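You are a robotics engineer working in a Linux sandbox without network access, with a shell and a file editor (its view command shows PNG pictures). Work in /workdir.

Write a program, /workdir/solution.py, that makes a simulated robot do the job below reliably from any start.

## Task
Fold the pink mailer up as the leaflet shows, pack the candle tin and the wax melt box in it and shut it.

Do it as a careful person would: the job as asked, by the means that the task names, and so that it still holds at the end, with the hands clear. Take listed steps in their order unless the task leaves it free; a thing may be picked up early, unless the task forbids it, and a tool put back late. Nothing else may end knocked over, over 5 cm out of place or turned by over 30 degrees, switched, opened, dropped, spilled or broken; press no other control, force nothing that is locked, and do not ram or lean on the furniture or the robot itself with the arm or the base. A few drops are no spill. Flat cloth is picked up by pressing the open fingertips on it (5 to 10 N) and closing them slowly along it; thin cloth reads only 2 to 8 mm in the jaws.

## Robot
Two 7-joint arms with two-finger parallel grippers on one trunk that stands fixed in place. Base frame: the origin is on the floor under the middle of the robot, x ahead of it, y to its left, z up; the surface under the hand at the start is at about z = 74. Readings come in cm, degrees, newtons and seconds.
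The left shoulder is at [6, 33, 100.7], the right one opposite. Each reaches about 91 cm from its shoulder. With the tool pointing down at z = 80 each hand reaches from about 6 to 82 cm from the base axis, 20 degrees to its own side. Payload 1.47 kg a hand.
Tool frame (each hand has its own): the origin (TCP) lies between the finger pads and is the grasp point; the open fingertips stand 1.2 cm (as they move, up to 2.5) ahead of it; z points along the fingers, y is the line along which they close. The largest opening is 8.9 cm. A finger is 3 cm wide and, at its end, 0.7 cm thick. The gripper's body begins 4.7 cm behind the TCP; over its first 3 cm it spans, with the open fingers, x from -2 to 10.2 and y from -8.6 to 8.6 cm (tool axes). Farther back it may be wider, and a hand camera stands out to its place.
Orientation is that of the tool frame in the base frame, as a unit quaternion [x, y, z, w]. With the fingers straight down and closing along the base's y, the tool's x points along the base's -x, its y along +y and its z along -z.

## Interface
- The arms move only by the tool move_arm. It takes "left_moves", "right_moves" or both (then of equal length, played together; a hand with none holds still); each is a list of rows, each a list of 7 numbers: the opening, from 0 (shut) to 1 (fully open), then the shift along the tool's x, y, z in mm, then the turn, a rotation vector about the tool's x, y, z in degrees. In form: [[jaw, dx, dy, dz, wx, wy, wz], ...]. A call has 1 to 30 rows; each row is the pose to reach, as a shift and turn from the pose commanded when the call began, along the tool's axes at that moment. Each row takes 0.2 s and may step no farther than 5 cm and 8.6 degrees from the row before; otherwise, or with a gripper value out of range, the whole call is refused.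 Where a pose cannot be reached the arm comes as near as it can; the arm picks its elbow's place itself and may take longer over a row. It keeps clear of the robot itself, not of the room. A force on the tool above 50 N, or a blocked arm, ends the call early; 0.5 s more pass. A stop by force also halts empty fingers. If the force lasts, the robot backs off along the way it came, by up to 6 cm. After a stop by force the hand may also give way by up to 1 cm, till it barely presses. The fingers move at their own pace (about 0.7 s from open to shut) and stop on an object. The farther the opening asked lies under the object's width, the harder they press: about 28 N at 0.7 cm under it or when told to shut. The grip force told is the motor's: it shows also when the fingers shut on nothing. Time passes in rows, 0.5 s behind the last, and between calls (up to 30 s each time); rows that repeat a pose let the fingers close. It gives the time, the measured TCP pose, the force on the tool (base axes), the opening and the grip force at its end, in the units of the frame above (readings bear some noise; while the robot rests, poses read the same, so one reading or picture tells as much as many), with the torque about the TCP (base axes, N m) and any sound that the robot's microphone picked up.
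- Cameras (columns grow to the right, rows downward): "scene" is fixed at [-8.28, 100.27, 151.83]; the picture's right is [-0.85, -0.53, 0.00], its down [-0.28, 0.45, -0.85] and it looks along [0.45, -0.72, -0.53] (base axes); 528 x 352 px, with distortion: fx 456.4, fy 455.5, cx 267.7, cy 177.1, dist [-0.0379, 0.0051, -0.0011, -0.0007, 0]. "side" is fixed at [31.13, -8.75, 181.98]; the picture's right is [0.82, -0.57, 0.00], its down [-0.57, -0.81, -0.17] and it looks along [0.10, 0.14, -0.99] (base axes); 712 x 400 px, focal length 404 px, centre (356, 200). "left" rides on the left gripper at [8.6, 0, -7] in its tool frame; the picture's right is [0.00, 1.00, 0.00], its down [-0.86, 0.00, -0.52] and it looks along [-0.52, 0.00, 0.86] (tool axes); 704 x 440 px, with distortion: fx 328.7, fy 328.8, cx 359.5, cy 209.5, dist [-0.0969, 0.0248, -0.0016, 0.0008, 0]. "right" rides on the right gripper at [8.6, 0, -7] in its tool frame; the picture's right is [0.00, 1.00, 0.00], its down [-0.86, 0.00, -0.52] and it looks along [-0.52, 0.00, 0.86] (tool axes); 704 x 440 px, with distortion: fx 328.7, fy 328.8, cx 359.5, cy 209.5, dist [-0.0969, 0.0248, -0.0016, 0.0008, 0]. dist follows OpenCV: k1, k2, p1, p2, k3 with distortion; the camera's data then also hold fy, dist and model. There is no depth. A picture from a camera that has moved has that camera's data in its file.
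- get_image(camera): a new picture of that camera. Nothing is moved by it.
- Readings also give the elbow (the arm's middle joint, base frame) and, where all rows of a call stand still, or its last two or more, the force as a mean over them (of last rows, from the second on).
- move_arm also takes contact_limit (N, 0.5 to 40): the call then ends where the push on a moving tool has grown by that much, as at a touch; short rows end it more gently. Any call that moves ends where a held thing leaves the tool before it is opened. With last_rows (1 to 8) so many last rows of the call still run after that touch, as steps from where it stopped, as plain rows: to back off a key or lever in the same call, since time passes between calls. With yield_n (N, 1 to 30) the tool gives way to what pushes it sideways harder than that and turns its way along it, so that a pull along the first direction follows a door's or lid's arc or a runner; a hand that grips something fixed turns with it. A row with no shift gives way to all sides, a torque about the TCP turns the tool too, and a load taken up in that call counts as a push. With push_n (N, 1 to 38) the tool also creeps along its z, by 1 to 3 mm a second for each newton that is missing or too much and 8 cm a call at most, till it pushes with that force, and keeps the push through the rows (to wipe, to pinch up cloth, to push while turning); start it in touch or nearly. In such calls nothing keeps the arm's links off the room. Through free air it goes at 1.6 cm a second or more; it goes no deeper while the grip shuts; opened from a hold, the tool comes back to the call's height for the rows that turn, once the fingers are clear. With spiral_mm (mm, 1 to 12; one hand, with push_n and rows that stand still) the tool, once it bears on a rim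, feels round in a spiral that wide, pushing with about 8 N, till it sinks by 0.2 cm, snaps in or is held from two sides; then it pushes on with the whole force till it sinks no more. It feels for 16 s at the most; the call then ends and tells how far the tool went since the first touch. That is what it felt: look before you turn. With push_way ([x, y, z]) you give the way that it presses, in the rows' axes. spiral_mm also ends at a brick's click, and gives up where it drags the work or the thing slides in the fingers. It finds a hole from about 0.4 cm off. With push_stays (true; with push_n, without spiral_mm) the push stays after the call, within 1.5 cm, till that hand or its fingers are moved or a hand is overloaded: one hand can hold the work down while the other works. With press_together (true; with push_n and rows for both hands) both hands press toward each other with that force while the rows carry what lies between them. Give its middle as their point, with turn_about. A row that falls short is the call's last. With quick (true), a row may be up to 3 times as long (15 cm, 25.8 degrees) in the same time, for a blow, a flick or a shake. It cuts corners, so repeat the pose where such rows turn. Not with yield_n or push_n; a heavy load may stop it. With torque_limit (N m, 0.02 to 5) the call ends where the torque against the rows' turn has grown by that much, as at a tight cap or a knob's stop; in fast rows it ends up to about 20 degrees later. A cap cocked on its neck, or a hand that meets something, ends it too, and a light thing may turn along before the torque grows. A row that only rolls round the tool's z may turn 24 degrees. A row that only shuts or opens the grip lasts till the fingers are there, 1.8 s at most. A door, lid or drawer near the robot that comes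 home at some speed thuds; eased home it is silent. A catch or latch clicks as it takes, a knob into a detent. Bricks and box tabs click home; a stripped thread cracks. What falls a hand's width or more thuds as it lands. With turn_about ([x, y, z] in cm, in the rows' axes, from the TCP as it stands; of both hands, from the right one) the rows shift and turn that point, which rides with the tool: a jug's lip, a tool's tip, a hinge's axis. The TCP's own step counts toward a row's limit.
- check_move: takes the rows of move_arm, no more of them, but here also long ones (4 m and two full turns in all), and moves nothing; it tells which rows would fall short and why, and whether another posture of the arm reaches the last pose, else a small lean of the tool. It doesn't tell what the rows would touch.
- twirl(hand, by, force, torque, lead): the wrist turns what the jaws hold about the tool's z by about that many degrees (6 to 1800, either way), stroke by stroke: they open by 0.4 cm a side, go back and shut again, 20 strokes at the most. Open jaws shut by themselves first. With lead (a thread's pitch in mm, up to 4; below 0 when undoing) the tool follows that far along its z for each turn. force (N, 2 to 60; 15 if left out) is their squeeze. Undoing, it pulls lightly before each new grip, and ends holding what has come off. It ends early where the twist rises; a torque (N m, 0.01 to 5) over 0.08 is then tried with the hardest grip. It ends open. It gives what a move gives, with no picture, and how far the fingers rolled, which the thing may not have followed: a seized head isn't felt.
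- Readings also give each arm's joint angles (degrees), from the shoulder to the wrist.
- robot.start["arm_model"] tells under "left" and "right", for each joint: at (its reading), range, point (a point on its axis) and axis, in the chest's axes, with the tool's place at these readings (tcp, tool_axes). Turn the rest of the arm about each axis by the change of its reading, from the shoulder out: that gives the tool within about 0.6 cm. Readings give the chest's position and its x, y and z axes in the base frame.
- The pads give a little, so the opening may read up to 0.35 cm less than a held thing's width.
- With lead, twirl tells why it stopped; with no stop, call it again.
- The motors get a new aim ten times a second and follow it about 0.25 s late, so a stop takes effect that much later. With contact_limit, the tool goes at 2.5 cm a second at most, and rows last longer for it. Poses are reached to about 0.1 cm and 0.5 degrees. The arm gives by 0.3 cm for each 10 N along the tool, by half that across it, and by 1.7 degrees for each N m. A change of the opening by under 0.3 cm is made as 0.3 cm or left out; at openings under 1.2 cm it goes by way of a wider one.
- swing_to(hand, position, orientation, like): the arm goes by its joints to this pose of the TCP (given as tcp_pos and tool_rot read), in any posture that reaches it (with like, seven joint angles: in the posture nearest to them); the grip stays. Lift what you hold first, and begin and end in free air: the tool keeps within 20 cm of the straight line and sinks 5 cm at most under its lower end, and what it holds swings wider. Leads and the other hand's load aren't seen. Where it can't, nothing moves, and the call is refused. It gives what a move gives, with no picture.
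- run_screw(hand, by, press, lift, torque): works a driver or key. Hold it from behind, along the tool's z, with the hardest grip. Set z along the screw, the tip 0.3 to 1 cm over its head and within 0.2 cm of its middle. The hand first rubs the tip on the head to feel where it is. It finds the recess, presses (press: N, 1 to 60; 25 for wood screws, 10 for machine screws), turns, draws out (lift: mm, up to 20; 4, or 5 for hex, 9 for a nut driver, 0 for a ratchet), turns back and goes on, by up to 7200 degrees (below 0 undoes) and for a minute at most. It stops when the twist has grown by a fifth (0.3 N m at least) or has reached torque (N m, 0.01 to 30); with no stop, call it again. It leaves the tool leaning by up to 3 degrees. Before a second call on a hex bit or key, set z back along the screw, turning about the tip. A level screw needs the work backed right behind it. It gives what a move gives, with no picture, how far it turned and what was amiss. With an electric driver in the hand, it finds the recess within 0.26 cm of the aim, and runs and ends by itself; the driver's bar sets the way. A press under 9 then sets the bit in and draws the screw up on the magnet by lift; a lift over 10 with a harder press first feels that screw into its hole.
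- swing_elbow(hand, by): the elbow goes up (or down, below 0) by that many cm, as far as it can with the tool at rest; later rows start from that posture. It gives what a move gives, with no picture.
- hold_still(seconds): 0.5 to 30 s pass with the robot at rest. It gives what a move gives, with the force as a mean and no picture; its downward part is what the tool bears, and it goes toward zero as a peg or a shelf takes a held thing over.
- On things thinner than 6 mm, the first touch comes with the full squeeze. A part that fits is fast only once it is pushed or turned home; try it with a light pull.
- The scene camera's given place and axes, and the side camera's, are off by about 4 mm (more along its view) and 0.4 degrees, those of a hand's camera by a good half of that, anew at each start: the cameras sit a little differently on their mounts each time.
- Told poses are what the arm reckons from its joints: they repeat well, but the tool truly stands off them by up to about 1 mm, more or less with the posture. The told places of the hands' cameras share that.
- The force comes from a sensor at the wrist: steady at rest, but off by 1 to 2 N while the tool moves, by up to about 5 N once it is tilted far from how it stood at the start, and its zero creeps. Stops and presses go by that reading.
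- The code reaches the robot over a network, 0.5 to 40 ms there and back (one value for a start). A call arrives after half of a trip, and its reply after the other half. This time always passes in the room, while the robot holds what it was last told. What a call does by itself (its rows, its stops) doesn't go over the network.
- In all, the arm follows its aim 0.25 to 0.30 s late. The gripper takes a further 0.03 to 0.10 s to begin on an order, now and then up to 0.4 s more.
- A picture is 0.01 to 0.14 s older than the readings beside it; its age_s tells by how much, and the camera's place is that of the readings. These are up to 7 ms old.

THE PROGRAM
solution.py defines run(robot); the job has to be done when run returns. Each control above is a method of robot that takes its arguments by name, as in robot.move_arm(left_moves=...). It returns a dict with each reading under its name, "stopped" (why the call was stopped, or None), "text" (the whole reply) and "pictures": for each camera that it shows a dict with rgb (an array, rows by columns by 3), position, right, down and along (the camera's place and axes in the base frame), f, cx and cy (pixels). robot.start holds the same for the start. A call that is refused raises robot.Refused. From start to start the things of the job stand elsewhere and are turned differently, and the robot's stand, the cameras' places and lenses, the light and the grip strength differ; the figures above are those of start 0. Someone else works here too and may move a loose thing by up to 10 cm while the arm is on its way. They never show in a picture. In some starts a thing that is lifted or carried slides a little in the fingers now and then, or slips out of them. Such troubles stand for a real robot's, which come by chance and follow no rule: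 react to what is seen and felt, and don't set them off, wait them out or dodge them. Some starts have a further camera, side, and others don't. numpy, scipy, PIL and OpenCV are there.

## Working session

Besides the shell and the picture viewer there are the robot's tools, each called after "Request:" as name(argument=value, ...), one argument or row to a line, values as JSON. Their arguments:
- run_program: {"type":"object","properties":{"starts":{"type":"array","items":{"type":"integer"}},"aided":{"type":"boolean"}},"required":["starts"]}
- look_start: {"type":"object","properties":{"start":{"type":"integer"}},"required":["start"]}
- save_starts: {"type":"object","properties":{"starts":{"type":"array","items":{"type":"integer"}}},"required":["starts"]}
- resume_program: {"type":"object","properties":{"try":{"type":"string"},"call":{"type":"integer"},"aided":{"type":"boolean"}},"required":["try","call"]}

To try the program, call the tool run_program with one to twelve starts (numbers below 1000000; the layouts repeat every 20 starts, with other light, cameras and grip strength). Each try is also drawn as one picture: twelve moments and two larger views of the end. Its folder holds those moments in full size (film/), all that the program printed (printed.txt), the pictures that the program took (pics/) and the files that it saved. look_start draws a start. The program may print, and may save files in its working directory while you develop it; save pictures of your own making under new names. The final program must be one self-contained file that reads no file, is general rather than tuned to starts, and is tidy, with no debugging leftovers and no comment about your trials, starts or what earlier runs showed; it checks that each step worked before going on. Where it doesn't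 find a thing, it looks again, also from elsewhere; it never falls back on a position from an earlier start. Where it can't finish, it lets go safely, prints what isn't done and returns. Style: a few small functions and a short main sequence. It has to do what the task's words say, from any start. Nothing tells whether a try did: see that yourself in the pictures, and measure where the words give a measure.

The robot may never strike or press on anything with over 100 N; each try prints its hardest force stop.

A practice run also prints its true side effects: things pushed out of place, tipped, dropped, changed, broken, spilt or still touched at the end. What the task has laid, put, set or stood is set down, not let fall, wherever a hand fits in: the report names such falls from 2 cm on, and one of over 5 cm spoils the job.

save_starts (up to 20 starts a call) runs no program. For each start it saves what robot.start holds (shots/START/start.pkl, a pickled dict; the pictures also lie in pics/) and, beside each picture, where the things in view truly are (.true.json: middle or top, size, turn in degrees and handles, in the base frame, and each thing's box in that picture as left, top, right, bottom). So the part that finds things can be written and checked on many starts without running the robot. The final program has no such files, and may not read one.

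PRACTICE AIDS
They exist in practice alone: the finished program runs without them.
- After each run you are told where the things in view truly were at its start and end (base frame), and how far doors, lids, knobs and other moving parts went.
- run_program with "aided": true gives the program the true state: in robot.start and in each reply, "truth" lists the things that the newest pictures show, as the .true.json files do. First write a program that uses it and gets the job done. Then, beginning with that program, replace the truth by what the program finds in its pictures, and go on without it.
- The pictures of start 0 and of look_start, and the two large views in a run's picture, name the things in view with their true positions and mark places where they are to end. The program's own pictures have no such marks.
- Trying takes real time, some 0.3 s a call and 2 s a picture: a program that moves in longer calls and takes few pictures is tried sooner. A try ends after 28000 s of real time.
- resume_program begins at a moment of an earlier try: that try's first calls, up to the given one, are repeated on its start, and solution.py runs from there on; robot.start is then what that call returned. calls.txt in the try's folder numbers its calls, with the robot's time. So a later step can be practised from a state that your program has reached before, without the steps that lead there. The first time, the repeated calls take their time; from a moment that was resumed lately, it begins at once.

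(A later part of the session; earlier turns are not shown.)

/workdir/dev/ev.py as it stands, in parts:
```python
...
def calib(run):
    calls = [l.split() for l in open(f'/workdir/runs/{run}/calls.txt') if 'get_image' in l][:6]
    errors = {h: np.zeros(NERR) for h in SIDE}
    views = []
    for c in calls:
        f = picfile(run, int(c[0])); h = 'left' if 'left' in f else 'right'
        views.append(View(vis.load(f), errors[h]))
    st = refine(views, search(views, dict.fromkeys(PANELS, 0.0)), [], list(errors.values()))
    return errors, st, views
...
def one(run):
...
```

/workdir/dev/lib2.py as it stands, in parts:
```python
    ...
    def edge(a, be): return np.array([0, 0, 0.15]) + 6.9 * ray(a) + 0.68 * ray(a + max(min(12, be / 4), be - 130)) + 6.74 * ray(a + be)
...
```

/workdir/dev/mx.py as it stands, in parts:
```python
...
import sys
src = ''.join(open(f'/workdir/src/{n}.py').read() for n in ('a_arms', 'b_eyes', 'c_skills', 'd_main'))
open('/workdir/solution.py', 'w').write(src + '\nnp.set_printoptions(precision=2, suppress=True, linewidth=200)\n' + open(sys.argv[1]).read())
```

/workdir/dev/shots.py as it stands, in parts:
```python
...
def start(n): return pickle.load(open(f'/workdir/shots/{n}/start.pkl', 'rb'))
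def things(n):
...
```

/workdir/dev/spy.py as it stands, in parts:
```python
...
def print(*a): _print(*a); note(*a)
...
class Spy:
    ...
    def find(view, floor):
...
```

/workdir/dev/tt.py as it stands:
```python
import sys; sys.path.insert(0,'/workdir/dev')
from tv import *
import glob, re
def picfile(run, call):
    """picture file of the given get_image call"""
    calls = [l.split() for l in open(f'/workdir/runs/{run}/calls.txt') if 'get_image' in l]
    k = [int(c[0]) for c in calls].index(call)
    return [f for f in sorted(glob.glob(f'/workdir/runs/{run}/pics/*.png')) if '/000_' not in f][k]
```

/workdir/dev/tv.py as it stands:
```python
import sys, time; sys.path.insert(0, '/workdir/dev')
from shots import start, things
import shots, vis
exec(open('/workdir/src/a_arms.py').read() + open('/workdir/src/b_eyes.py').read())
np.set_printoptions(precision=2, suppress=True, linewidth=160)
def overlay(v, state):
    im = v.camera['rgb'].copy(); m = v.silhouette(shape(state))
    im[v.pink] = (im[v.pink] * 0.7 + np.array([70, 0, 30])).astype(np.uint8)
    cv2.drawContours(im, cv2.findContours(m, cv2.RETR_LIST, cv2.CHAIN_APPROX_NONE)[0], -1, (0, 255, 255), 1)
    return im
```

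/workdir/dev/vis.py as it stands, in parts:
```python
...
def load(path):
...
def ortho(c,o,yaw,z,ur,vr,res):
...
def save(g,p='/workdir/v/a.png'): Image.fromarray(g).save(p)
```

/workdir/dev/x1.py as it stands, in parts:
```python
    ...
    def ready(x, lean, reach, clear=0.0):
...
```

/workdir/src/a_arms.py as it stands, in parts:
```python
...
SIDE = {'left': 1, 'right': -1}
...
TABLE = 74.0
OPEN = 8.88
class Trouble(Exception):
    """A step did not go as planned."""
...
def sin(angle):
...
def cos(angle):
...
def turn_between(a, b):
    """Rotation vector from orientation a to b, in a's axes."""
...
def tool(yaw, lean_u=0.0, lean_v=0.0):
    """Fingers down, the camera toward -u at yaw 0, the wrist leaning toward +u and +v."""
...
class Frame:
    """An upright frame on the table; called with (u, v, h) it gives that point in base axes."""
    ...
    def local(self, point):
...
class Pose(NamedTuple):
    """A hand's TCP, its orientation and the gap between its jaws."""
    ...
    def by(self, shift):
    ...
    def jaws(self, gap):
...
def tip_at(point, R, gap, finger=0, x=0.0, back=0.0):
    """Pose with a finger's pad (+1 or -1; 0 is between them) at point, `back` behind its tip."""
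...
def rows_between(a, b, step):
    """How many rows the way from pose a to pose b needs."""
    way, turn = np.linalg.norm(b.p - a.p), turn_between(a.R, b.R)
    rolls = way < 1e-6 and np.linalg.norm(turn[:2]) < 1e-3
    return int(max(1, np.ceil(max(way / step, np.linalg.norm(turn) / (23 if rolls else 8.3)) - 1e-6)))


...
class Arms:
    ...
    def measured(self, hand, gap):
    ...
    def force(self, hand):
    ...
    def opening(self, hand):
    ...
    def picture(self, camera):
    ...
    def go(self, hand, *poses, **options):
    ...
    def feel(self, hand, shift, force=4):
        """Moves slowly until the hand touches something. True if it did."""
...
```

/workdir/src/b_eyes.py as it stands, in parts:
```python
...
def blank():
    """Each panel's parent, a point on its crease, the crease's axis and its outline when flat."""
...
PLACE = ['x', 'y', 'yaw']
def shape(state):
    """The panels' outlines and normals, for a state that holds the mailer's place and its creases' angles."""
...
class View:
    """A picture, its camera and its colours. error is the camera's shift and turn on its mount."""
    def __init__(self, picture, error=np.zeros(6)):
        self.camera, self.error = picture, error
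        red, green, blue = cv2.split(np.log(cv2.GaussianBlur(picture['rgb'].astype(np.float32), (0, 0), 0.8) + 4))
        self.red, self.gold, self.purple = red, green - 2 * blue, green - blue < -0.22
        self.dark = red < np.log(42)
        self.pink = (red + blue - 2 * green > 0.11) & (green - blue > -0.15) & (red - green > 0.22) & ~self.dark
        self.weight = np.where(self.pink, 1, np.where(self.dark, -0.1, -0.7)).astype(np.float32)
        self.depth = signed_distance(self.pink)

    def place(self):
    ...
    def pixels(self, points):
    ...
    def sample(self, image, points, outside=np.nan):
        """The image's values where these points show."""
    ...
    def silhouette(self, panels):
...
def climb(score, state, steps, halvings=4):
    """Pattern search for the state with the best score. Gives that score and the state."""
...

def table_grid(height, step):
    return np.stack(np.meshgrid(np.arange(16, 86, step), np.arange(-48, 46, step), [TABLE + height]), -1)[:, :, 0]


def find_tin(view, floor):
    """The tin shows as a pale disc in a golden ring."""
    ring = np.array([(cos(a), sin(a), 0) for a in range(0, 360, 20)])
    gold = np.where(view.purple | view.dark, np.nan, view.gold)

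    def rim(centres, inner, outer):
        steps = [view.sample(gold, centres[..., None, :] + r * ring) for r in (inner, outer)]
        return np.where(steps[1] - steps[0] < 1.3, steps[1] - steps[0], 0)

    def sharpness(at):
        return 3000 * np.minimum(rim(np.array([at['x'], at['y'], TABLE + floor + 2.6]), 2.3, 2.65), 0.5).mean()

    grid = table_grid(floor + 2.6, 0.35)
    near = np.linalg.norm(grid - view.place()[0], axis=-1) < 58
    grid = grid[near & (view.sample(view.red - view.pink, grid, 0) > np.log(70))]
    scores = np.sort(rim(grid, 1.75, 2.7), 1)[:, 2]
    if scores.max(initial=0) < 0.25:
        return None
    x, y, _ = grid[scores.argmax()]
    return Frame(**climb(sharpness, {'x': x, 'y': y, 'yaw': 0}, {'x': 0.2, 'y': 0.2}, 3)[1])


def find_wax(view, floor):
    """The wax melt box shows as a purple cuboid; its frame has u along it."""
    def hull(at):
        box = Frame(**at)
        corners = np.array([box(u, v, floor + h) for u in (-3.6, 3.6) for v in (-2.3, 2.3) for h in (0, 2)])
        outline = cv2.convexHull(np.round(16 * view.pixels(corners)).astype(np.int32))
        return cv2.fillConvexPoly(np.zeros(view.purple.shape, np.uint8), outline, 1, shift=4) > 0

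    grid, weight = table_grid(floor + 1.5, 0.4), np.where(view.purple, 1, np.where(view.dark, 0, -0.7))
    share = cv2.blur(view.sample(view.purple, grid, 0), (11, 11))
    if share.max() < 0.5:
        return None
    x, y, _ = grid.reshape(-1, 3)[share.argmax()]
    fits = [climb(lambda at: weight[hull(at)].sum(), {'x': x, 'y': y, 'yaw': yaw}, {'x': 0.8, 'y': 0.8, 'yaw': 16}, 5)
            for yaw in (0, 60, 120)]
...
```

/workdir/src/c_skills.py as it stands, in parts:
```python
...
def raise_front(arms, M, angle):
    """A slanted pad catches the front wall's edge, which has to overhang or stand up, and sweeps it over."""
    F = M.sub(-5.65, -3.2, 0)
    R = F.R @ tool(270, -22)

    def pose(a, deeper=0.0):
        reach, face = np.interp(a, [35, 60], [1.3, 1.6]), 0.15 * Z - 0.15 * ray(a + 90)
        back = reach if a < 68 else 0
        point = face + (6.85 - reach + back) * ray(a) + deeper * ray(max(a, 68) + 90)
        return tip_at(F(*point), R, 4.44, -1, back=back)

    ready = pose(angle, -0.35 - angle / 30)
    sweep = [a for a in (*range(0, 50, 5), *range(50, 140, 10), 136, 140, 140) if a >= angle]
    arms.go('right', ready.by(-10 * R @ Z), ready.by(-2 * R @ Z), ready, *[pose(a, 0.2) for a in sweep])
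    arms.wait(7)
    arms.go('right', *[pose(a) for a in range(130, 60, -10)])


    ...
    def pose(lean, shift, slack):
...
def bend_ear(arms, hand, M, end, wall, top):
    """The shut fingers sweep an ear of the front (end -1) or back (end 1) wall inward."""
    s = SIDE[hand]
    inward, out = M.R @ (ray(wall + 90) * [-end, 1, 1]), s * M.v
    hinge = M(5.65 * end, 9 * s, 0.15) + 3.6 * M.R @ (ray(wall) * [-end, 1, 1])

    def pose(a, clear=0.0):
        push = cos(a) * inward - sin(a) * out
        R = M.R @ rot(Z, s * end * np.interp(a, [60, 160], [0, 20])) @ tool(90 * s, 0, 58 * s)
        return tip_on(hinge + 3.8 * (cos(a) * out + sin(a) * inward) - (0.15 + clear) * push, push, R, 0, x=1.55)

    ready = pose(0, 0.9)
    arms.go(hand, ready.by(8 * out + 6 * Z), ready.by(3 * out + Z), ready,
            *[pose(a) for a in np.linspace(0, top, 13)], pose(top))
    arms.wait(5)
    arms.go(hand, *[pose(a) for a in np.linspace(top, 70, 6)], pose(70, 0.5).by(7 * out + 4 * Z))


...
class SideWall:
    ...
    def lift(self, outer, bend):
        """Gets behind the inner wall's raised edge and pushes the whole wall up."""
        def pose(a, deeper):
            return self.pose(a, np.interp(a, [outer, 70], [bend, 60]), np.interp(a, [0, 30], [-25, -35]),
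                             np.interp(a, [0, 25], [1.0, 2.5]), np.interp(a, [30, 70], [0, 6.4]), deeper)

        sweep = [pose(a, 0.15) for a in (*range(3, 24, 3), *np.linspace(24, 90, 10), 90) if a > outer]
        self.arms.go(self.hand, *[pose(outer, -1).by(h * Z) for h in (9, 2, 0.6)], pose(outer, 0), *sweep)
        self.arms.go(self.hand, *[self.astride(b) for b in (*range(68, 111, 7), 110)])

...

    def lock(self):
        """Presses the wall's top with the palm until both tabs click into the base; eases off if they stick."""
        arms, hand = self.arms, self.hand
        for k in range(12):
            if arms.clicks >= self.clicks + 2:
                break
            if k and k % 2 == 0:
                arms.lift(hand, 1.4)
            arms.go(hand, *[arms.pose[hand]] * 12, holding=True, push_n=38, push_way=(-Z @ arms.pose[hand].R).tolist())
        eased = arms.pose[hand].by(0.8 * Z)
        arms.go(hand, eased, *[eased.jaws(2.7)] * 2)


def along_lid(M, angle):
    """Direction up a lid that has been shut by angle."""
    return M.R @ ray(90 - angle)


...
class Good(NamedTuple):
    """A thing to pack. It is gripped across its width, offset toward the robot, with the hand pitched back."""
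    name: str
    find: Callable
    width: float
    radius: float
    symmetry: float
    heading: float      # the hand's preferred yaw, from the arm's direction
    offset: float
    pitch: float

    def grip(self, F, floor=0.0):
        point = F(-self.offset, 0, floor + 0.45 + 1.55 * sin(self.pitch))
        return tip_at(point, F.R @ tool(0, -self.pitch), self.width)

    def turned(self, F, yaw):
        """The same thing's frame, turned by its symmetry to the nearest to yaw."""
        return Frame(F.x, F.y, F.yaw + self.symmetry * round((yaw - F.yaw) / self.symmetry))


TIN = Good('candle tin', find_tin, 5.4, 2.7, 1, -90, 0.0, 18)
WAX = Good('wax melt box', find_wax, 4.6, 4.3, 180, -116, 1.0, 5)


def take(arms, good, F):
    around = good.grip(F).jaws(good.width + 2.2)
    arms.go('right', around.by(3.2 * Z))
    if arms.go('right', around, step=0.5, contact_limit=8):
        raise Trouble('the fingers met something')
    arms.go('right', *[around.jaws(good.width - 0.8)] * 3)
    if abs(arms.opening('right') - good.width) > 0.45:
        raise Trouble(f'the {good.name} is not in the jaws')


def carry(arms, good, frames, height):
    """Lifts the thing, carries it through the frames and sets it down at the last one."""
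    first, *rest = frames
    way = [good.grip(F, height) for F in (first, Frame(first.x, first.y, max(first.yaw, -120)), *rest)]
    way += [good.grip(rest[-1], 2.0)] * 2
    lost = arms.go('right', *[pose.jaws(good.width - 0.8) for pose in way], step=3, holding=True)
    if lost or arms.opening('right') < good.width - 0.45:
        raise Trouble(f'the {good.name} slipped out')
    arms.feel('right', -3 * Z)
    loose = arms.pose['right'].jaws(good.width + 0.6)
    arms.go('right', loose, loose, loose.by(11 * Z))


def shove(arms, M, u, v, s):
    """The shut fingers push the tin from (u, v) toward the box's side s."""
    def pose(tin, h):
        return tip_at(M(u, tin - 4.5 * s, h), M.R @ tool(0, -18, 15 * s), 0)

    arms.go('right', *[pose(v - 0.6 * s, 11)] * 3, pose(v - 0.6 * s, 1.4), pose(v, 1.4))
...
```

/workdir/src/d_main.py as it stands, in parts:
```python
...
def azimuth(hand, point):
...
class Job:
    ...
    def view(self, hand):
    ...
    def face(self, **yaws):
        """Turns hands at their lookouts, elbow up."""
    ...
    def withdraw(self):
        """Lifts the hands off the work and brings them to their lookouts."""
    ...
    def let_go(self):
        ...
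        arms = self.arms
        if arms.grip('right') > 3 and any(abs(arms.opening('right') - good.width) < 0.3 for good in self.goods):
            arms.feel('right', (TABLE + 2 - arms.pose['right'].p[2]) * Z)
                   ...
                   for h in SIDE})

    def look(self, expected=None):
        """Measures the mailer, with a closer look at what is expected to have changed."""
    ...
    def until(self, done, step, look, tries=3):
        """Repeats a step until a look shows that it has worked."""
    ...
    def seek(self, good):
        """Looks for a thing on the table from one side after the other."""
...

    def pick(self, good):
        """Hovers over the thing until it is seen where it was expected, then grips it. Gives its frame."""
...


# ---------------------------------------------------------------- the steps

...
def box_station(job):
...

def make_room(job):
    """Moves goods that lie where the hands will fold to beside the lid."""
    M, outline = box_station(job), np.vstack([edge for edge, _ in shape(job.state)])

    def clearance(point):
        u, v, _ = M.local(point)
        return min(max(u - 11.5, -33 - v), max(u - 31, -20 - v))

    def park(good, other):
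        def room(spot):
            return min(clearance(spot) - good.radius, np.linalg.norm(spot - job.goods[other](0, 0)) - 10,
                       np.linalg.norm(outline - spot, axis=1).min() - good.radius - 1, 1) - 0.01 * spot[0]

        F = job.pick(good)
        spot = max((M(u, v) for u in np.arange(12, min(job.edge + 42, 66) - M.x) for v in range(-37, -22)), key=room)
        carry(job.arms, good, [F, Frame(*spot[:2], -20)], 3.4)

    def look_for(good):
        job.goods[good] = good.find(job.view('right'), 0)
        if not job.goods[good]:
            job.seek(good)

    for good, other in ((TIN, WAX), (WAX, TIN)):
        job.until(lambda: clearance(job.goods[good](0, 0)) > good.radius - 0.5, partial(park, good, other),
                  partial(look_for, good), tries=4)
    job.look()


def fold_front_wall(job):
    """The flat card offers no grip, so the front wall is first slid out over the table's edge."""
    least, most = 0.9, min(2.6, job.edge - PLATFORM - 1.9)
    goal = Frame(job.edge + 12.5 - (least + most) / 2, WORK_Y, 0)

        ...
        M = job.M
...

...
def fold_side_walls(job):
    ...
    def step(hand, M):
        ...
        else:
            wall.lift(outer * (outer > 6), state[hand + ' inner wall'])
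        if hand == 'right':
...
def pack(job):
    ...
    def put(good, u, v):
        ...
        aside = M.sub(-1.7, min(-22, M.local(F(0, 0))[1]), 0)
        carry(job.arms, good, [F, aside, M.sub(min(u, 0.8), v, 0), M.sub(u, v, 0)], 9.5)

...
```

```bash
cd /workdir && cat dev/shots.py && python3 - <<'EOF'
s=open('/workdir/src/b_eyes.py').read()
old=s[s.index("        self.red, self.gold, self.purple ="):s.index("        self.weight = np.where(self.pink")]
new='''        self.red, self.gold, self.purple = red, green - 2 * blue, green - blue < -0.22
        reddish = (red > np.log(42)) & ((red - green > 0.22) | (red > np.log(252)))
        self.pink = reddish & (red + blue - 2 * green > 0.11) & (green - blue > -0.15)
        self.dark = (red < np.log(np.where(self.purple, 42, 66))) & ~self.pink      # mostly the fingers
'''
open('/workdir/src/b_eyes.py','w').write(s.replace(old,new))
EOF
time python3 dev/ev.py measure | cut -c1-120
```

```text
import pickle, json, glob, numpy as np
def start(n): return pickle.load(open(f'/workdir/shots/{n}/start.pkl', 'rb'))
def things(n):
    T = {}
    for f in glob.glob(f'/workdir/shots/{n}/**/*.true.json', recursive=True):
        for t in json.load(open(f))['things']: T[t['name'].replace('pink mailer ', '')] = t
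    return T
def blank(T):
    m = T['pink mailer']; c = np.array(m['centre'][:2]); ys = []
    for n, t in T.items():
        if n.endswith('inner wall') or n.endswith('outer wall') or n.endswith('wall top'): d = (np.array(t['pivot'][:2]) - c) * (1 if n[0] == 'l' else -1); ys.append(np.degrees(np.arctan2(d[1], d[0])) - 90)
    return np.array([*c, np.mean(ys + [m['yaw'] + 90])])
056_start0 mean [ 0.13 -0.06 -0.15] max [0.22 0.12 0.3 ] [-0.07  0.06 -0.05 -0.05 -0.04 -0.01] [-0.19  0.08  0.55  0.05 
    [199] LBE=87/92
056_start1 mean [-0.04 -0.12  0.07] max [0.12 0.2  0.3 ] [ 0.22 -0.06  0.34  0.05 -0.12 -0.17] [-0.24  0.07 -0.03 -0.24 
    
056_start2 mean [-0.06  0.14  0.28] max [0.16 0.23 0.59] [ 0.09 -0.16  0.27 -0.33 -0.08 -0.1 ] [ 0.02  0.    0.14 -0.23 
    [171] LFE=87/94 [182] LFE=87/97
056_start4 mean [-0.06  0.1  -0.14] max [0.15 0.17 0.67] [-0.04  0.06  0.31 -0.19  0.01  0.05] [ 0.04  0.25 -0.06 -0.06 
    [220] LFE=88/80 [235] LBE=86/81 LFE=88/82 [254] LFE=88/76
056_start5 mean [0.03 0.06 0.01] max [0.09 0.12 0.4 ] [ 0.31 -0.04  0.13  0.05  0.27 -0.14] [ 0.2   0.12  0.46 -0.11 -0.
    [170] LBE=86/78 [185] LBE=86/81 LFE=88/83 RFE=80/88 [204] LBE=86/80 LFE=89/83
056_start6 mean [ 0.03 -0.   -0.35] max [0.08 0.08 0.78] [ 0.09  0.09  0.63 -0.2  -0.41  0.27] [ 0.39 -0.19 -0.22 -0.35 
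    [170] LFE=88/80 [185] RFE=81/88 [210] LFE=88/83
056_start7 mean [ 0.04 -0.03 -0.21] max [0.15 0.09 0.53] [ 0.26 -0.06  0.41 -0.01 -0.02  0.23] [ 0.02  0.08 -0.35 -0.26 
    [190] LFE=89/79
056_start10 mean [-0.18 -0.28 -0.39] max [0.29 0.4  0.74] [ 0.21 -0.16 -0.1  -0.11 -0.03  0.34] [ 0.02  0.05 -0.58 -0.39
    [158] LFE=90/84 RBE=78/83 [176] LFE=90/83 RIW=18/13 [187] RIW=18/10 [208] LFE=90/81
056_start15 mean [0.06 0.09 0.1 ] max [0.18 0.18 0.43] [-0.13 -0.07 -0.55  0.13  0.08 -0.18] [ 0.12 -0.16  0.37 -0.1   0
    [159] LFE=87/96 [174] LFE=87/92 [196] LBE=83/97
rms [0.1  0.13 0.28]
real	1m3.666s
user	2m0.072s
sys	0m0.549s
```

```bash
cd /workdir && cat > /tmp/c5.py <<'EOF'
import sys; sys.path.insert(0,'/workdir/dev')
from ev import *
for n in range(40):
    try: S=start(n); T=things(n)
    except Exception as e: print(n,'none'); continue
    st=dict(zip(PLACE, shots.blank(T))); o=[]
    for h in SIDE:
        v=View(S['pictures'][h]); m=v.silhouette(shape(st)); inn=(cv2.erode(m,np.ones((15,15)))>0)&~v.dark
        r,g,b=cv2.split(np.log(cv2.GaussianBlur(v.camera['rgb'].astype(np.float32),(0,0),0.8)+4))
        if inn.sum()>500: o.append(f'{v.pink[inn].mean():.3f} R{np.exp(np.median(r[inn])):.0f} rg{np.median((r-g)[inn]):.2f} i{np.median((r+b-2*g)[inn]):.2f} gb{np.median((g-b)[inn]):.2f}')
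        else: o.append(' '*31)
    print(n,*o,sep=' | ')
EOF
python3 /tmp/c5.py
```

```text
0 | 0.998 R201 rg0.32 i0.33 gb-0.00 | 1.000 R202 rg0.35 i0.33 gb0.02
1 | 0.998 R180 rg0.36 i0.35 gb0.01 | 0.997 R215 rg0.41 i0.34 gb0.07
2 | 0.997 R202 rg0.35 i0.32 gb0.04 | 0.996 R186 rg0.36 i0.32 gb0.05
3 | 0.999 R193 rg0.36 i0.33 gb0.03 | 1.000 R193 rg0.35 i0.31 gb0.04
4 | 0.996 R196 rg0.31 i0.31 gb0.00 | 0.997 R180 rg0.32 i0.31 gb0.01
5 | 0.999 R205 rg0.36 i0.33 gb0.03 | 0.996 R188 rg0.36 i0.32 gb0.05
6 | 0.996 R178 rg0.34 i0.33 gb0.01 | 1.000 R183 rg0.36 i0.34 gb0.02
7 | 0.995 R180 rg0.37 i0.31 gb0.05 | 1.000 R175 rg0.36 i0.32 gb0.04
8 | 0.998 R184 rg0.35 i0.35 gb0.00 | 0.998 R196 rg0.33 i0.32 gb0.00
9 | 0.995 R185 rg0.34 i0.27 gb0.07 | 0.997 R194 rg0.36 i0.32 gb0.03
10 | 0.997 R222 rg0.34 i0.31 gb0.03 | 0.997 R181 rg0.33 i0.31 gb0.02
11 | 0.999 R207 rg0.36 i0.32 gb0.04 | 0.996 R167 rg0.34 i0.31 gb0.03
12 | 0.999 R190 rg0.36 i0.31 gb0.05 | 0.998 R215 rg0.35 i0.32 gb0.03
13 | 0.996 R190 rg0.36 i0.31 gb0.05 | 0.997 R196 rg0.35 i0.32 gb0.04
14 | 0.996 R185 rg0.35 i0.31 gb0.03 | 0.998 R185 rg0.33 i0.30 gb0.02
15 | 0.994 R166 rg0.39 i0.30 gb0.09 | 1.000 R196 rg0.35 i0.32 gb0.04
16 | 0.997 R191 rg0.36 i0.33 gb0.02 | 0.997 R191 rg0.36 i0.32 gb0.04
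17 | 0.995 R177 rg0.36 i0.30 gb0.06 | 0.997 R189 rg0.35 i0.32 gb0.03
18 | 0.999 R172 rg0.33 i0.37 gb-0.04 | 0.997 R183 rg0.30 i0.30 gb0.01
19 | 0.997 R172 rg0.32 i0.33 gb-0.00 | 1.000 R203 rg0.34 i0.34 gb-0.00
20 | 0.998 R186 rg0.44 i0.38 gb0.06 | 0.998 R197 rg0.35 i0.32 gb0.03
21 | 1.000 R165 rg0.37 i0.34 gb0.03 | 0.997 R184 rg0.36 i0.33 gb0.03
22 | 1.000 R202 rg0.33 i0.32 gb0.01 | 0.998 R196 rg0.33 i0.32 gb0.01
23 | 0.998 R203 rg0.39 i0.34 gb0.05 | 0.999 R203 rg0.36 i0.38 gb-0.02
24 | 0.996 R174 rg0.33 i0.34 gb-0.01 | 0.998 R201 rg0.35 i0.33 gb0.02
25 | 0.998 R209 rg0.35 i0.32 gb0.03 | 0.999 R175 rg0.34 i0.33 gb0.01
26 | 0.996 R228 rg0.32 i0.31 gb0.02 | 0.998 R199 rg0.33 i0.31 gb0.02
27 | 1.000 R178 rg0.29 i0.32 gb-0.03 | 0.997 R175 rg0.31 i0.32 gb-0.01
28 | 0.996 R227 rg0.39 i0.32 gb0.07 | 0.998 R161 rg0.35 i0.32 gb0.03
29 | 0.998 R183 rg0.43 i0.35 gb0.08 | 0.997 R215 rg0.34 i0.31 gb0.03
30 | 0.997 R193 rg0.38 i0.33 gb0.05 | 0.996 R217 rg0.36 i0.31 gb0.05
31 | 0.996 R200 rg0.37 i0.33 gb0.04 | 0.996 R190 rg0.33 i0.31 gb0.02
32 | 0.996 R205 rg0.34 i0.31 gb0.03 | 0.998 R203 rg0.39 i0.35 gb0.04
33 | 0.997 R205 rg0.34 i0.33 gb0.01 | 0.997 R202 rg0.35 i0.33 gb0.02
34 | 0.997 R172 rg0.39 i0.33 gb0.06 | 0.996 R185 rg0.37 i0.32 gb0.05
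35 | 0.997 R193 rg0.34 i0.31 gb0.03 | 0.997 R208 rg0.32 i0.32 gb-0.00
36 | 0.997 R181 rg0.35 i0.32 gb0.02 | 0.998 R176 rg0.36 i0.33 gb0.02
37 | 0.998 R168 rg0.36 i0.35 gb0.01 | 0.997 R176 rg0.39 i0.35 gb0.04
38 | 0.996 R190 rg0.35 i0.33 gb0.02 | 0.999 R166 rg0.39 i0.35 gb0.04
39 | 0.996 R184 rg0.30 i0.32 gb-0.02 | 0.998 R193 rg0.32 i0.31 gb0.01
```

```bash
cd /workdir && grep -h "held thing" runs/056_start*/log.txt | awk '{print $3}' | sed 's@.*/@@' | sort | uniq -c; python3 - <<'EOF'
import re
def sub(path, old, new):
    s=open(path).read(); assert s.count(old)==1, (path, old[:50], s.count(old)); open(path,'w').write(s.replace(old,new))
A,B,C,D=[f'/workdir/src/{n}.py' for n in ('a_arms','b_eyes','c_skills','d_main')]
sub(A,'''    """How many rows the way from pose a to pose b needs."""
    way, turn = np.linalg.norm(b.p - a.p), turn_between(a.R, b.R)
    rolls = way < 1e-6 and np.linalg.norm(turn[:2]) < 1e-3
    return int(max(1, np.ceil(max(way / step, np.linalg.norm(turn) / (23 if rolls else 8.3)) - 1e-6)))
''','''    """How many rows the way from pose a to pose b needs. Short ways go slower, lest the hand overshoot."""
    way, turn = np.linalg.norm(b.p - a.p), np.linalg.norm(turn_between(a.R, b.R))
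    return int(np.ceil(max(1, way / step, min(way / 2.2, 4), turn / 8.3) - 1e-6))
''')
# vision of the goods
s=open(B).read()
s=s[:s.index('def table_grid')]+'''def table_grid(height, step):
    return np.stack(np.meshgrid(np.arange(16, 86, step), np.arange(-48, 46, step), [TABLE + height]), -1)[:, :, 0]


def clutter(view):
    """The table's points that the picture does not show to be bare."""
    grid = table_grid(0, 1).reshape(-1, 3)
    hues = np.transpose([view.sample(hue, grid) for hue in view.hues])
    usual = np.nanmedian(hues[view.sample(view.pink | view.dark, grid) == 0], axis=0)
    return grid[~(np.abs(hues - usual) < [0.09, 0.14]).all(1) | (view.sample(view.dark, grid) > 0)]


class Sighting(Frame):
    """Where a thing lies, with u along it, and its width."""

    def __init__(self, x, y, yaw, width):
        super().__init__(x, y, yaw)
        self.width = width


def find_tin(view, floor):
    """The tin shows as a pale disc in a golden ring."""
    ring = np.array([(cos(a), sin(a), 0) for a in range(0, 360, 20)])
    gold = np.where(view.purple | view.dark, np.nan, view.gold)

    def rim(centres, inner, outer):
        steps = [view.sample(gold, centres[..., None, :] + r * ring) for r in (inner, outer)]
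        return np.nan_to_num(steps[1] - steps[0])

    def sharpness(at):
        return 3000 * np.minimum(rim(np.array([at['x'], at['y'], TABLE + floor + 2.6]), 2.3, 2.65), 0.5).mean()

    grid = table_grid(floor + 2.6, 0.35)
    near = np.linalg.norm(grid - view.place()[0], axis=-1) < 58
    grid = grid[near & (view.sample(view.red - view.pink, grid, 0) > np.log(70))]
    steps = np.sort(rim(grid, 1.75, 2.7), 1)
    scores = steps[:, 2] * (steps[:, 11] < 1.3)
    if scores.max(initial=0) < 0.25:
        return None
    x, y, _ = grid[scores.argmax()]
    return Sighting(**climb(sharpness, {'x': x, 'y': y}, {'x': 0.2, 'y': 0.2}, 3)[1], yaw=0, width=5.4)


def find_wax(view, floor):
    """The wax melt box shows as a purple cuboid that lies flat or, less likely, on its long edge."""
    def score(at):
        box, half, flat = Sighting(**at), at['width'] / 2, at['width'] > 3
        corners = np.array([box(u, v, floor + h) for u in (-3.6, 3.6) for v in (-half, half)
                            for h in (0, 2 if flat else 4.6)])
        outline = cv2.convexHull(np.round(16 * view.pixels(corners)).astype(np.int32))
        covered = cv2.fillConvexPoly(np.zeros(weight.shape, np.uint8), outline, 1, shift=4) > 0
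        return weight[covered].sum() * (1 if flat else 0.93)

    grid, weight = table_grid(floor + 1.5, 0.4), np.where(view.purple, 1, np.where(view.dark, 0, -0.7))
    share = cv2.blur(view.sample(view.purple, grid, 0), (11, 11))
    if share.max() < 0.4:
        return None
    x, y, _ = grid.reshape(-1, 3)[share.argmax()]
    fits = [climb(score, {'x': x, 'y': y, 'yaw': yaw, 'width': width}, {'x': 0.8, 'y': 0.8, 'yaw': 16}, 5)
            for yaw in (0, 60, 120) for width in (4.6, 2.0)]
    return Sighting(**max(fits, key=lambda fit: fit[0])[1])
'''
open(B,'w').write(s)
sub(B,"        self.red, self.gold, self.purple = red, green - 2 * blue, green - blue < -0.22\n","        self.red, self.hues = red, (red - green, green - blue)\n        self.gold, self.purple = green - 2 * blue, green - blue < -0.22\n")
# skills
sub(C,"    arms.go('right', ready.by(-10 * R @ Z), ready.by(-2 * R @ Z), ready, *[pose(a, 0.2) for a in sweep])\n",
"    arms.go('right', ready.by(-10 * R @ Z))     # the jaws narrow first, to fit between table and robot\n    arms.go('right', ready.by(-2 * R @ Z), ready, *[pose(a, 0.2) for a in sweep])\n")
sub(C,"ready.by(3 * out + Z), ready,","ready.by(3 * out + 1.5 * Z), ready,")
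sub(C,'''        sweep = [pose(a, 0.15) for a in (*range(3, 24, 3), *np.linspace(24, 90, 10), 90) if a > outer]
        self.arms.go(self.hand, *[pose(outer, -1).by(h * Z) for h in (9, 2, 0.6)], pose(outer, 0), *sweep)
''','''        sweep = [pose(a, np.interp(a - outer, [6, 24], [0.7, 0.15]))
                 for a in (*range(3, 24, 3), *np.linspace(24, 90, 10), 90) if a > outer]
        self.arms.go(self.hand, *[pose(outer, -1.2).by(h * Z) for h in (9, 2, 0.7)],
                     pose(outer, -0.2).by(0.15 * Z), pose(outer, 0.4), *sweep)
''')
s=open(C).read()
old=s[s.index("    def lock(self):"):s.index("def along_lid")]
sub(C,old,'''    def lock(self):
        """Presses the wall's top straight down with the palm until both tabs click; eases off if they stick."""
        arms, hand = self.arms, self.hand
        for k in range(1, 22):
            if arms.clicks >= self.clicks + 2:
                break
            missing = arms.force(hand) - (44 if k % 8 else 5) * Z
            arms.go(hand, *[arms.pose[hand].by(missing / 30)] * 2, step=0.25, holding=True)
        eased = arms.measured(hand, 0.75).by(0.2 * Z)
        arms.go(hand, eased, eased, *[eased.jaws(2.7)] * 2)


''')
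sub(C,'''    find: Callable
    width: float
    radius: float
    symmetry: float
    heading: float      # the hand's preferred yaw, from the arm's direction
    offset: float
    pitch: float

    def grip(self, F, floor=0.0):
        point = F(-self.offset, 0, floor + 0.45 + 1.55 * sin(self.pitch))
        return tip_at(point, F.R @ tool(0, -self.pitch), self.width)

    def turned(self, F, yaw):
        """The same thing's frame, turned by its symmetry to the nearest to yaw."""
        return Frame(F.x, F.y, F.yaw + self.symmetry * round((yaw - F.yaw) / self.symmetry))


TIN = Good('candle tin', find_tin, 5.4, 2.7, 1, -90, 0.0, 18)
WAX = Good('wax melt box', find_wax, 4.6, 4.3, 180, -116, 1.0, 5)
''','''    find: Callable
    radius: float
    symmetry: float
    heading: float      # the hand's preferred yaw, from the arm's direction
    offset: float
    pitch: float

    def grip(self, F, width, floor=0.0):
        point = F(-self.offset, 0, floor + 0.45 + 1.55 * sin(self.pitch))
        return tip_at(point, F.R @ tool(0, -self.pitch), width)

    def turned(self, F, yaw):
        """The same sighting, turned by the thing's symmetry to the nearest to yaw."""
        return Sighting(F.x, F.y, F.yaw + self.symmetry * round((yaw - F.yaw) / self.symmetry), F.width)


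TIN = Good('candle tin', find_tin, 2.7, 1, -90, 0.0, 18)
WAX = Good('wax melt box', find_wax, 4.3, 180, -116, 1.0, 5)
''')
s=open(C).read()
old=s[s.index("def take(arms"):s.index("def shove")]
sub(C,old,'''def take(arms, good, F):
    around = good.grip(F, F.width).jaws(F.width + 2.2)
    arms.go('right', *[around.by(3.2 * Z)] * 2)
    if arms.go('right', around, step=0.5, contact_limit=8):
        raise Trouble('the fingers met something')
    arms.go('right', *[around.jaws(F.width - 0.8)] * 3)
    if abs(arms.opening('right') - F.width) > 0.45:
        raise Trouble(f'the {good.name} is not in the jaws')


def carry(arms, good, F, frames, height):
    """Lifts the thing from F, carries it through the frames and sets it down at the last one."""
    way = [good.grip(place, F.width, height) for place in (F, Frame(F.x, F.y, max(F.yaw, -120)), *frames)]
    way += [good.grip(frames[-1], F.width, 2.0)] * 2
    lost = arms.go('right', *[pose.jaws(F.width - 0.8) for pose in way], step=3, holding=True)
    if lost or arms.opening('right') < F.width - 0.45:
        raise Trouble(f'the {good.name} slipped out')
    arms.feel('right', -3 * Z)
    loose = arms.pose['right'].jaws(F.width + 0.6)
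    arms.go('right', loose, loose, loose.by(11 * Z))


''')
sub(D,"if arms.grip('right') > 3 and any(abs(arms.opening('right') - good.width) < 0.3 for good in self.goods):","if arms.grip('right') > 10 and arms.opening('right') > 1.6:")
s=open(D).read()
old=s[s.index("    def pick(self, good):"):s.index("# ---------------------------------------------------------------- the steps")]
sub(D,old,'''    def hover(self, good):
        """Comes down over the thing, looking on the way. Gives its frame if it stays in sight."""
        F = good.turned(self.goods[good], azimuth('right', self.goods[good](0, 0)) + good.heading)
        self.withdraw()
        self.face(right=max(0, -F.yaw))
        for height in (15, 5):
            self.arms.go('right', good.grip(F, F.width, height).jaws(OPEN))
            seen = self.goods[good] = good.find(self.view('right'), 0)
            if not seen or np.linalg.norm(seen(0, 0) - F(0, 0)) > 3:
                return None
            F = good.turned(seen, F.yaw)
        return F

    def pick(self, good):
        """Grips the thing where it is now. Gives its frame."""
        for _ in range(4):
            if not self.goods.get(good):
                self.seek(good)
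            F = self.hover(good)
            if F:
                take(self.arms, good, F)
                return F
        raise Trouble(f'the {good.name} is not where it was seen')


''')
s=open(D).read()
old=s[s.index("def make_room(job):"):s.index("def fold_front_wall")]
sub(D,old,'''def make_room(job):
    """Moves goods that lie where the hands will fold to a bare spot beside the lid."""
    M = box_station(job)

    def clearance(point):
        u, v, _ = M.local(point)
        return min(max(u - 11.5, -33 - v), max(u - 31, -20 - v))

    def park(good):
        def room(spot):
            free = np.linalg.norm(taken - spot, axis=1).min()
            return min(clearance(spot) - good.radius, free - 6.5, 1) - 0.01 * np.linalg.norm(spot - M(12, -20))

        job.withdraw()
        job.face(right=30)
        job.arms.go('right', Pose(M(9, -29, 26), tool(0), OPEN))
        taken = clutter(job.view('right'))
        spot = max((M(u, v) for u in np.arange(9, 67 - M.x) for v in range(-40, -22)), key=room)
        carry(job.arms, good, job.pick(good), [Frame(*spot[:2], -20)], 3.4)

    def look_for(good):
        job.goods[good] = good.find(job.view('right'), 0)
        if not job.goods[good]:
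            job.seek(good)

    for good in (TIN, WAX):
        job.until(lambda: clearance(job.goods[good](0, 0)) > good.radius - 1, partial(park, good),
                  partial(look_for, good), tries=4)
    job.look()


''')
sub(D,"carry(job.arms, good, [F, aside, M.sub(min(u, 0.8), v, 0), M.sub(u, v, 0)], 9.5)","carry(job.arms, good, F, [aside, M.sub(min(u, 0.8), v, 0), M.sub(u, v, 0)], 9.5)")
sub(D,"wall.lift(outer * (outer > 6), state[hand + ' inner wall'])","wall.lift(outer * (outer > 6), max(17, state[hand + ' inner wall']))")
EOF
cat > /tmp/t1.py <<'EOF'
import sys; sys.path.insert(0,'/workdir/dev')
from ev import *
def job(a):
    run,c,f=a
    v=View(vis.load(f)); t=find_tin(v,0); w=find_wax(v,0)
    return run,c,f.split('_')[-1][0],t and (round(t.x,1),round(t.y,1)), w and (round(w.x,1),round(w.y,1),round(w.yaw%180),w.width)
J=[]
for run,lo,hi in (('056_start1',0,40),('056_start1',228,262),('056_start8',0,60)):
    calls=[int(l.split()[0]) for l in open(f'/workdir/runs/{run}/calls.txt') if 'get_image' in l]
    J+=[(run,c,picfile(run,c)) for c in calls if lo<=c<=hi]
for r in Pool(2).map(job,J): print(*[str(x).replace('np.float64','') for x in r])
EOF
python3 /tmp/t1.py
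```

```text
      1 carry
     13 lock
      5 prise
      1 pull_upright
      3 withdraw
056_start1 3 r ((31.8), (-3.3)) ((62.0), (5.6), 76, 4.6)
056_start1 4 l None ((62.0), (4.8), 72, 4.6)
056_start1 7 r ((32.2), (-3.5)) None
056_start1 8 l None None
056_start1 11 r ((31.8), (-3.8)) ((61.6), (5.1), 72, 4.6)
056_start1 12 l None ((62.0), (4.9), 52, 4.6)
056_start1 16 r ((31.8), (-3.2)) ((61.8), (5.4), 78, 4.6)
056_start1 23 r ((52.7), (-24.3)) None
056_start1 25 r None ((61.8), (5.5), 80, 4.6)
056_start1 27 r ((53.2), (-24.6)) None
056_start1 29 r None ((61.6), (5.2), 72, 4.6)
056_start1 31 r ((53.0), (-24.3)) ((61.8), (5.5), 80, 4.6)
056_start1 34 r ((53.4), (-24.1)) ((62.0), (5.2), 76, 4.6)
056_start1 231 r ((53.0), (-24.3)) None
056_start1 234 r ((52.8), (-24.4)) ((58.2), (-14.8), 160, 4.6)
056_start1 236 r ((53.2), (-24.7)) ((58.5), (-14.9), 160, 4.6)
056_start1 238 r None None
056_start1 240 r None ((58.4), (-14.8), 157, 4.6)
056_start1 242 r None None
056_start1 244 l None None
056_start1 246 l None None
056_start1 248 l None None
056_start1 250 l None None
056_start1 252 l None ((58.4), (-15.9), 160, 4.6)
056_start1 257 l None None
056_start1 258 r None None
056_start1 261 r ((52.9), (-24.4)) ((58.2), (-14.8), 156, 4.6)
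056_start8 3 r ((36.3), (-13.2)) ((52.6), (-5.0), 92, 4.6)
056_start8 4 l None ((52.4), (-4.8), 95, 4.6)
056_start8 7 r ((36.3), (-13.3)) ((52.5), (-5.0), 92, 4.6)
056_start8 8 l None None
056_start8 11 r None ((52.4), (-5.2), 93, 4.6)
056_start8 12 l None ((52.5), (-6.0), 98, 4.6)
056_start8 16 r ((36.3), (-13.1)) ((52.4), (-4.9), 92, 4.6)
056_start8 23 r ((53.3), (-24.9)) None
056_start8 27 r None ((52.3), (-5.1), 93, 4.6)
056_start8 32 r None ((47.9), (-3.0), 84, 2.0)
056_start8 35 r None ((48.0), (-3.0), 84, 2.0)
056_start8 40 r None ((48.0), (-3.1), 84, 2.0)
056_start8 44 r None ((47.8), (-3.1), 83, 2.0)
056_start8 49 r None ((48.0), (-3.1), 90, 2.0)
056_start8 53 r None ((47.9), (-3.1), 86, 2.0)
056_start8 58 r None ((47.9), (-3.0), 84, 2.0)
```

```bash
cd /workdir && cat > /tmp/t2.py <<'EOF'
import sys; sys.path.insert(0,'/workdir/dev')
from ev import *
from collections import Counter
def job(run):
    C=Counter()
    for f in sorted(glob.glob(f'/workdir/runs/{run}/pics/*.png')):
        if 'scene' in f or 'side' in f: continue
        t=find_tin(View(vis.load(f)),0)
        if t:
            k=next((k for k in C if np.hypot(k[0]-t.x,k[1]-t.y)<1.5),(round(t.x),round(t.y))); C[k]+=1
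    return run,dict(C)
ims=[]
for st in (1,4,8,10,15,6):
    run=f'056_start{st}'; v=View(vis.load(picfile(run,3)))
    im=vis.ortho(v.camera,(0,0),0,74,(15,85),(-48,12),0.25)
    for x,y,_ in clutter(v):
        if y<12: cv2.circle(im,(int((12-y)*4),int((85-x)*4)),0,(0,255,0),1)
    ims.append(im)
vis.save(vis.grid(ims,3,2))
for r in Pool(2).map(job,[f'056_start{s}' for s in (0,1,2,4,5,6,7,8,10,15)]): print(*r)
EOF
time python3 /tmp/t2.py
```

```text
056_start0 {(43, -19): 3, (53, -25): 2, (44, 12): 3, (44, 18): 6}
056_start1 {(32, -3): 4, (53, -24): 46}
056_start2 {(37, -17): 4, (53, -25): 4, (43, 13): 3, (44, 18): 6}
056_start4 {(46, -12): 5, (58, -12): 13, (44, 13): 3, (43, 18): 5}
056_start5 {(46, -14): 4, (53, -25): 3, (43, 12): 3, (44, 18): 12}
056_start6 {(39, -11): 3, (53, -25): 4, (44, 12): 3, (45, 17): 6}
056_start7 {(47, -20): 5, (53, -25): 2, (43, 12): 3, (43, 17): 6}
056_start8 {(36, -13): 3, (53, -25): 1}
056_start10 {(60, -28): 3, (44, 12): 3, (44, 17): 7}
056_start15 {(54, -14): 3, (63, -13): 2, (49, 12): 3, (49, 18): 5}
real	0m27.437s
user	0m41.858s
sys	0m5.093s
```

View /workdir/v/a.png

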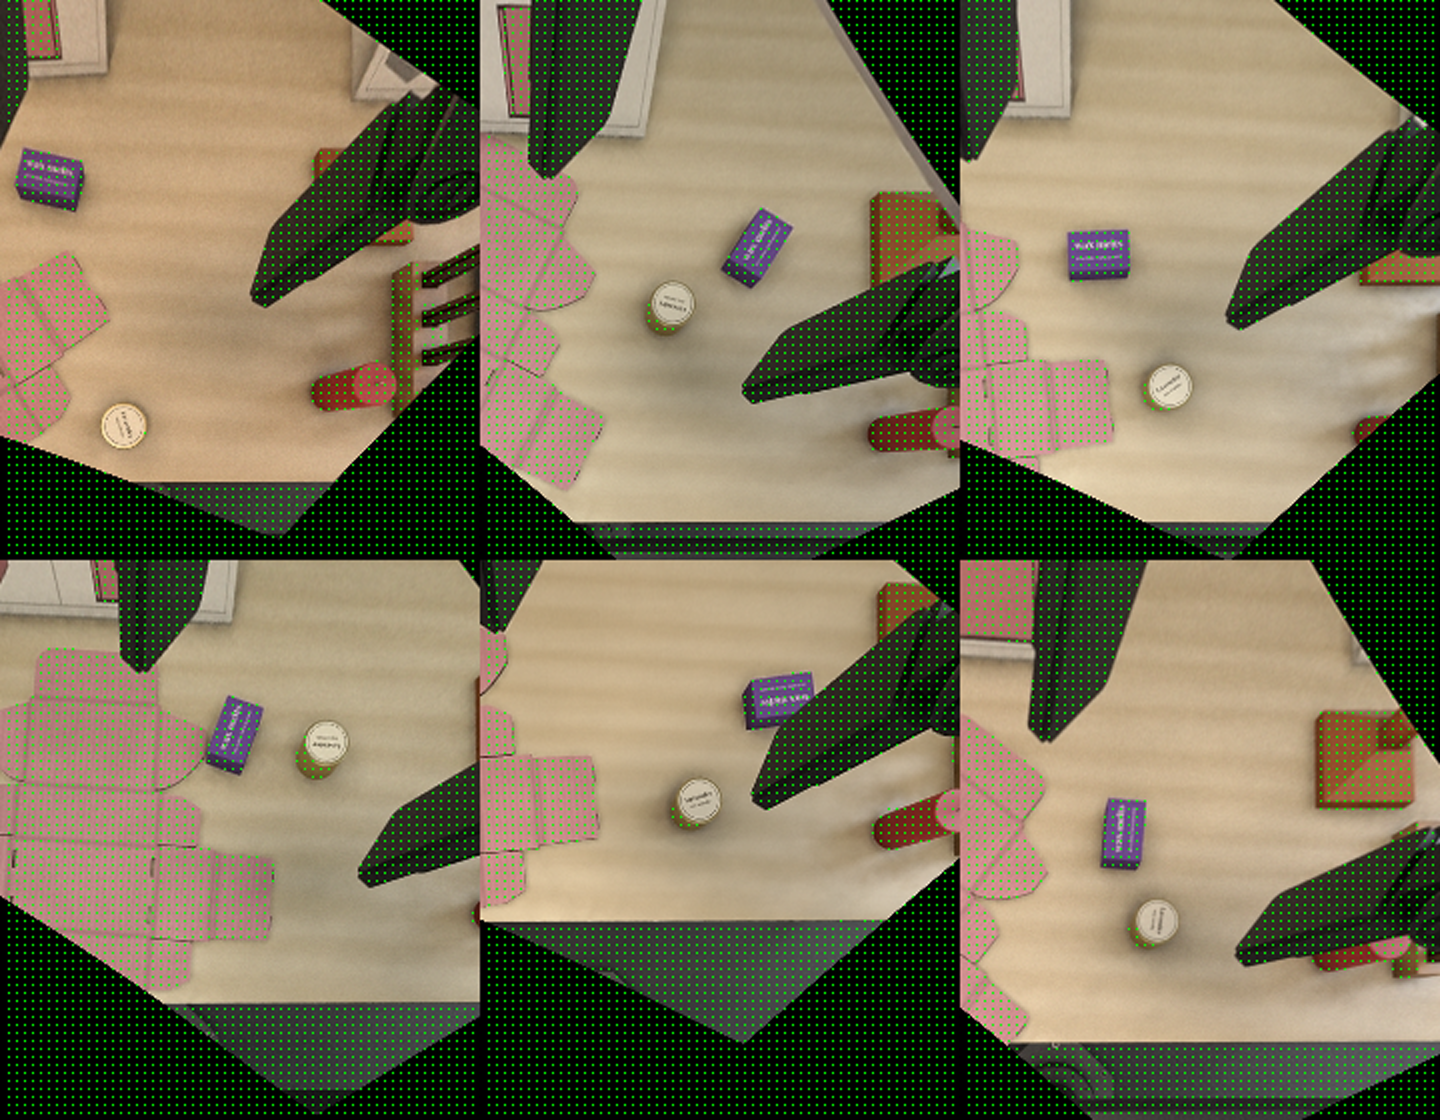

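```bash
cd /workdir && cat > dev/sub.py <<'EOF'
def sub(path, old, new):
    s=open(path).read(); assert s.count(old)==1, (path, old[:50], s.count(old)); open(path,'w').write(s.replace(old,new))
def between(path, a, b, new):
    s=open(path).read(); i=s.index(a); j=s.index(b, i) if b else len(s); open(path,'w').write(s[:i]+new+s[j:])
A,B,C,D=[f'/workdir/src/{n}.py' for n in ('a_arms','b_eyes','c_skills','d_main')]
EOF
python3 - <<'EOF'
exec(open('/workdir/dev/sub.py').read())
between(B,'def clutter','class Sighting','''def clutter(view):
    """The table's points that the picture does not show to be bare, which is smooth and light."""
    grid = table_grid(0, 1).reshape(-1, 3)
    contrast = cv2.morphologyEx(view.colours, cv2.MORPH_GRADIENT, np.ones((9, 9), np.uint8)).max(-1)
    return grid[view.sample((contrast > 0.25) | view.pink | view.dark, grid, 1) > 0.5]


''')
between(B,"        red, green, blue = cv2.split","        reddish",'''        self.colours = np.log(cv2.GaussianBlur(picture['rgb'].astype(np.float32), (0, 0), 0.8) + 4)
        red, green, blue = cv2.split(self.colours)
        self.red, self.gold, self.purple = red, green - 2 * blue, green - blue < -0.22
''')
EOF
sed -i '$d' /tmp/t2.py; sed -i 's/vis.grid(ims,3,2)/vis.grid(ims,6,1)/' /tmp/t2.py; python3 /tmp/t2.py; cat dev/dry3.py | head -40
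```

```text
"""Offline reach check of the final program with perfect perception."""
import sys; sys.path.insert(0, '/workdir/dev')
from fake import Fake
import shots
exec(''.join(open(f'/workdir/src/{n}.py').read() for n in ('a_arms', 'b_eyes', 'c_skills', 'd_main')))
n = int(sys.argv[1]); F = Fake(n); TT = shots.things(n); import traceback
_mv = F.move_arm
def mv(**kw):
    F.tag = '/'.join(f.name for f in traceback.extract_stack()[2:-1] if f.name not in ('run', '<lambda>', 'go', 'move', 'send', 'until', 'step', 'at_station', 'bend'))
    if 'take' in F.tag: kw.pop('contact_limit', None)
    r = _mv(**kw)
    if r['stopped']: r['stopped'] = 'as was asked'
    if 'push_n' in kw: r['text'] = 'click, click'
    if 'roll' in F.tag: r['left_opening'] = r['right_opening'] = 0.95
    if 'take' in F.tag or 'carry' in F.tag: r['right_opening'] += 0.8
    return r
F.move_arm = mv
_drag = drag
def drag(arms, M, goal): _drag(arms, M, goal); J.state.update(x=goal.x, y=goal.y, yaw=goal.yaw)
def look(job, expected=None):
    job.withdraw(); job.face(left=270, right=270); t = job.state['tuck flap']; job.state.update(expected or {})
    if (expected or {}).get('tuck flap') == 20: job.state['tuck flap'] = t + 15
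Job.look = look; Job.view = lambda s, h: None
AT = {k: Frame(*TT[k]['centre'][:2], TT[k]['yaw']) for k in ('candle tin', 'wax melt box')}
TIN, WAX = [g._replace(find=lambda v, f, g=g: AT[g.name]) for g in (TIN, WAX)]
_carry, _shove = carry, shove
def carry(arms, good, frames, height): _carry(arms, good, frames, height); AT[good.name] = frames[-1]; print('  carried', good.name, round(frames[0].yaw), round(frames[-1].x, 1), round(frames[-1].y, 1))
def shove(arms, M, u, v, s): _shove(arms, M, u, v, s); AT['candle tin'] = M.sub(u, 5.4 * s, 0)
def survey(job):
    global J; J = job
    for yaw in (30, 150, 270): job.face(left=yaw, right=yaw)
    job.edge = round(table_edge([View(p) for p in F.start['pictures'].values()]) / 5) * 5; job.goods = {g: AT[g.name] for g in (TIN, WAX)}
STEPS['finding the things'] = survey
run(F); print(n, 't', F.t, 'calls', F.n)
```

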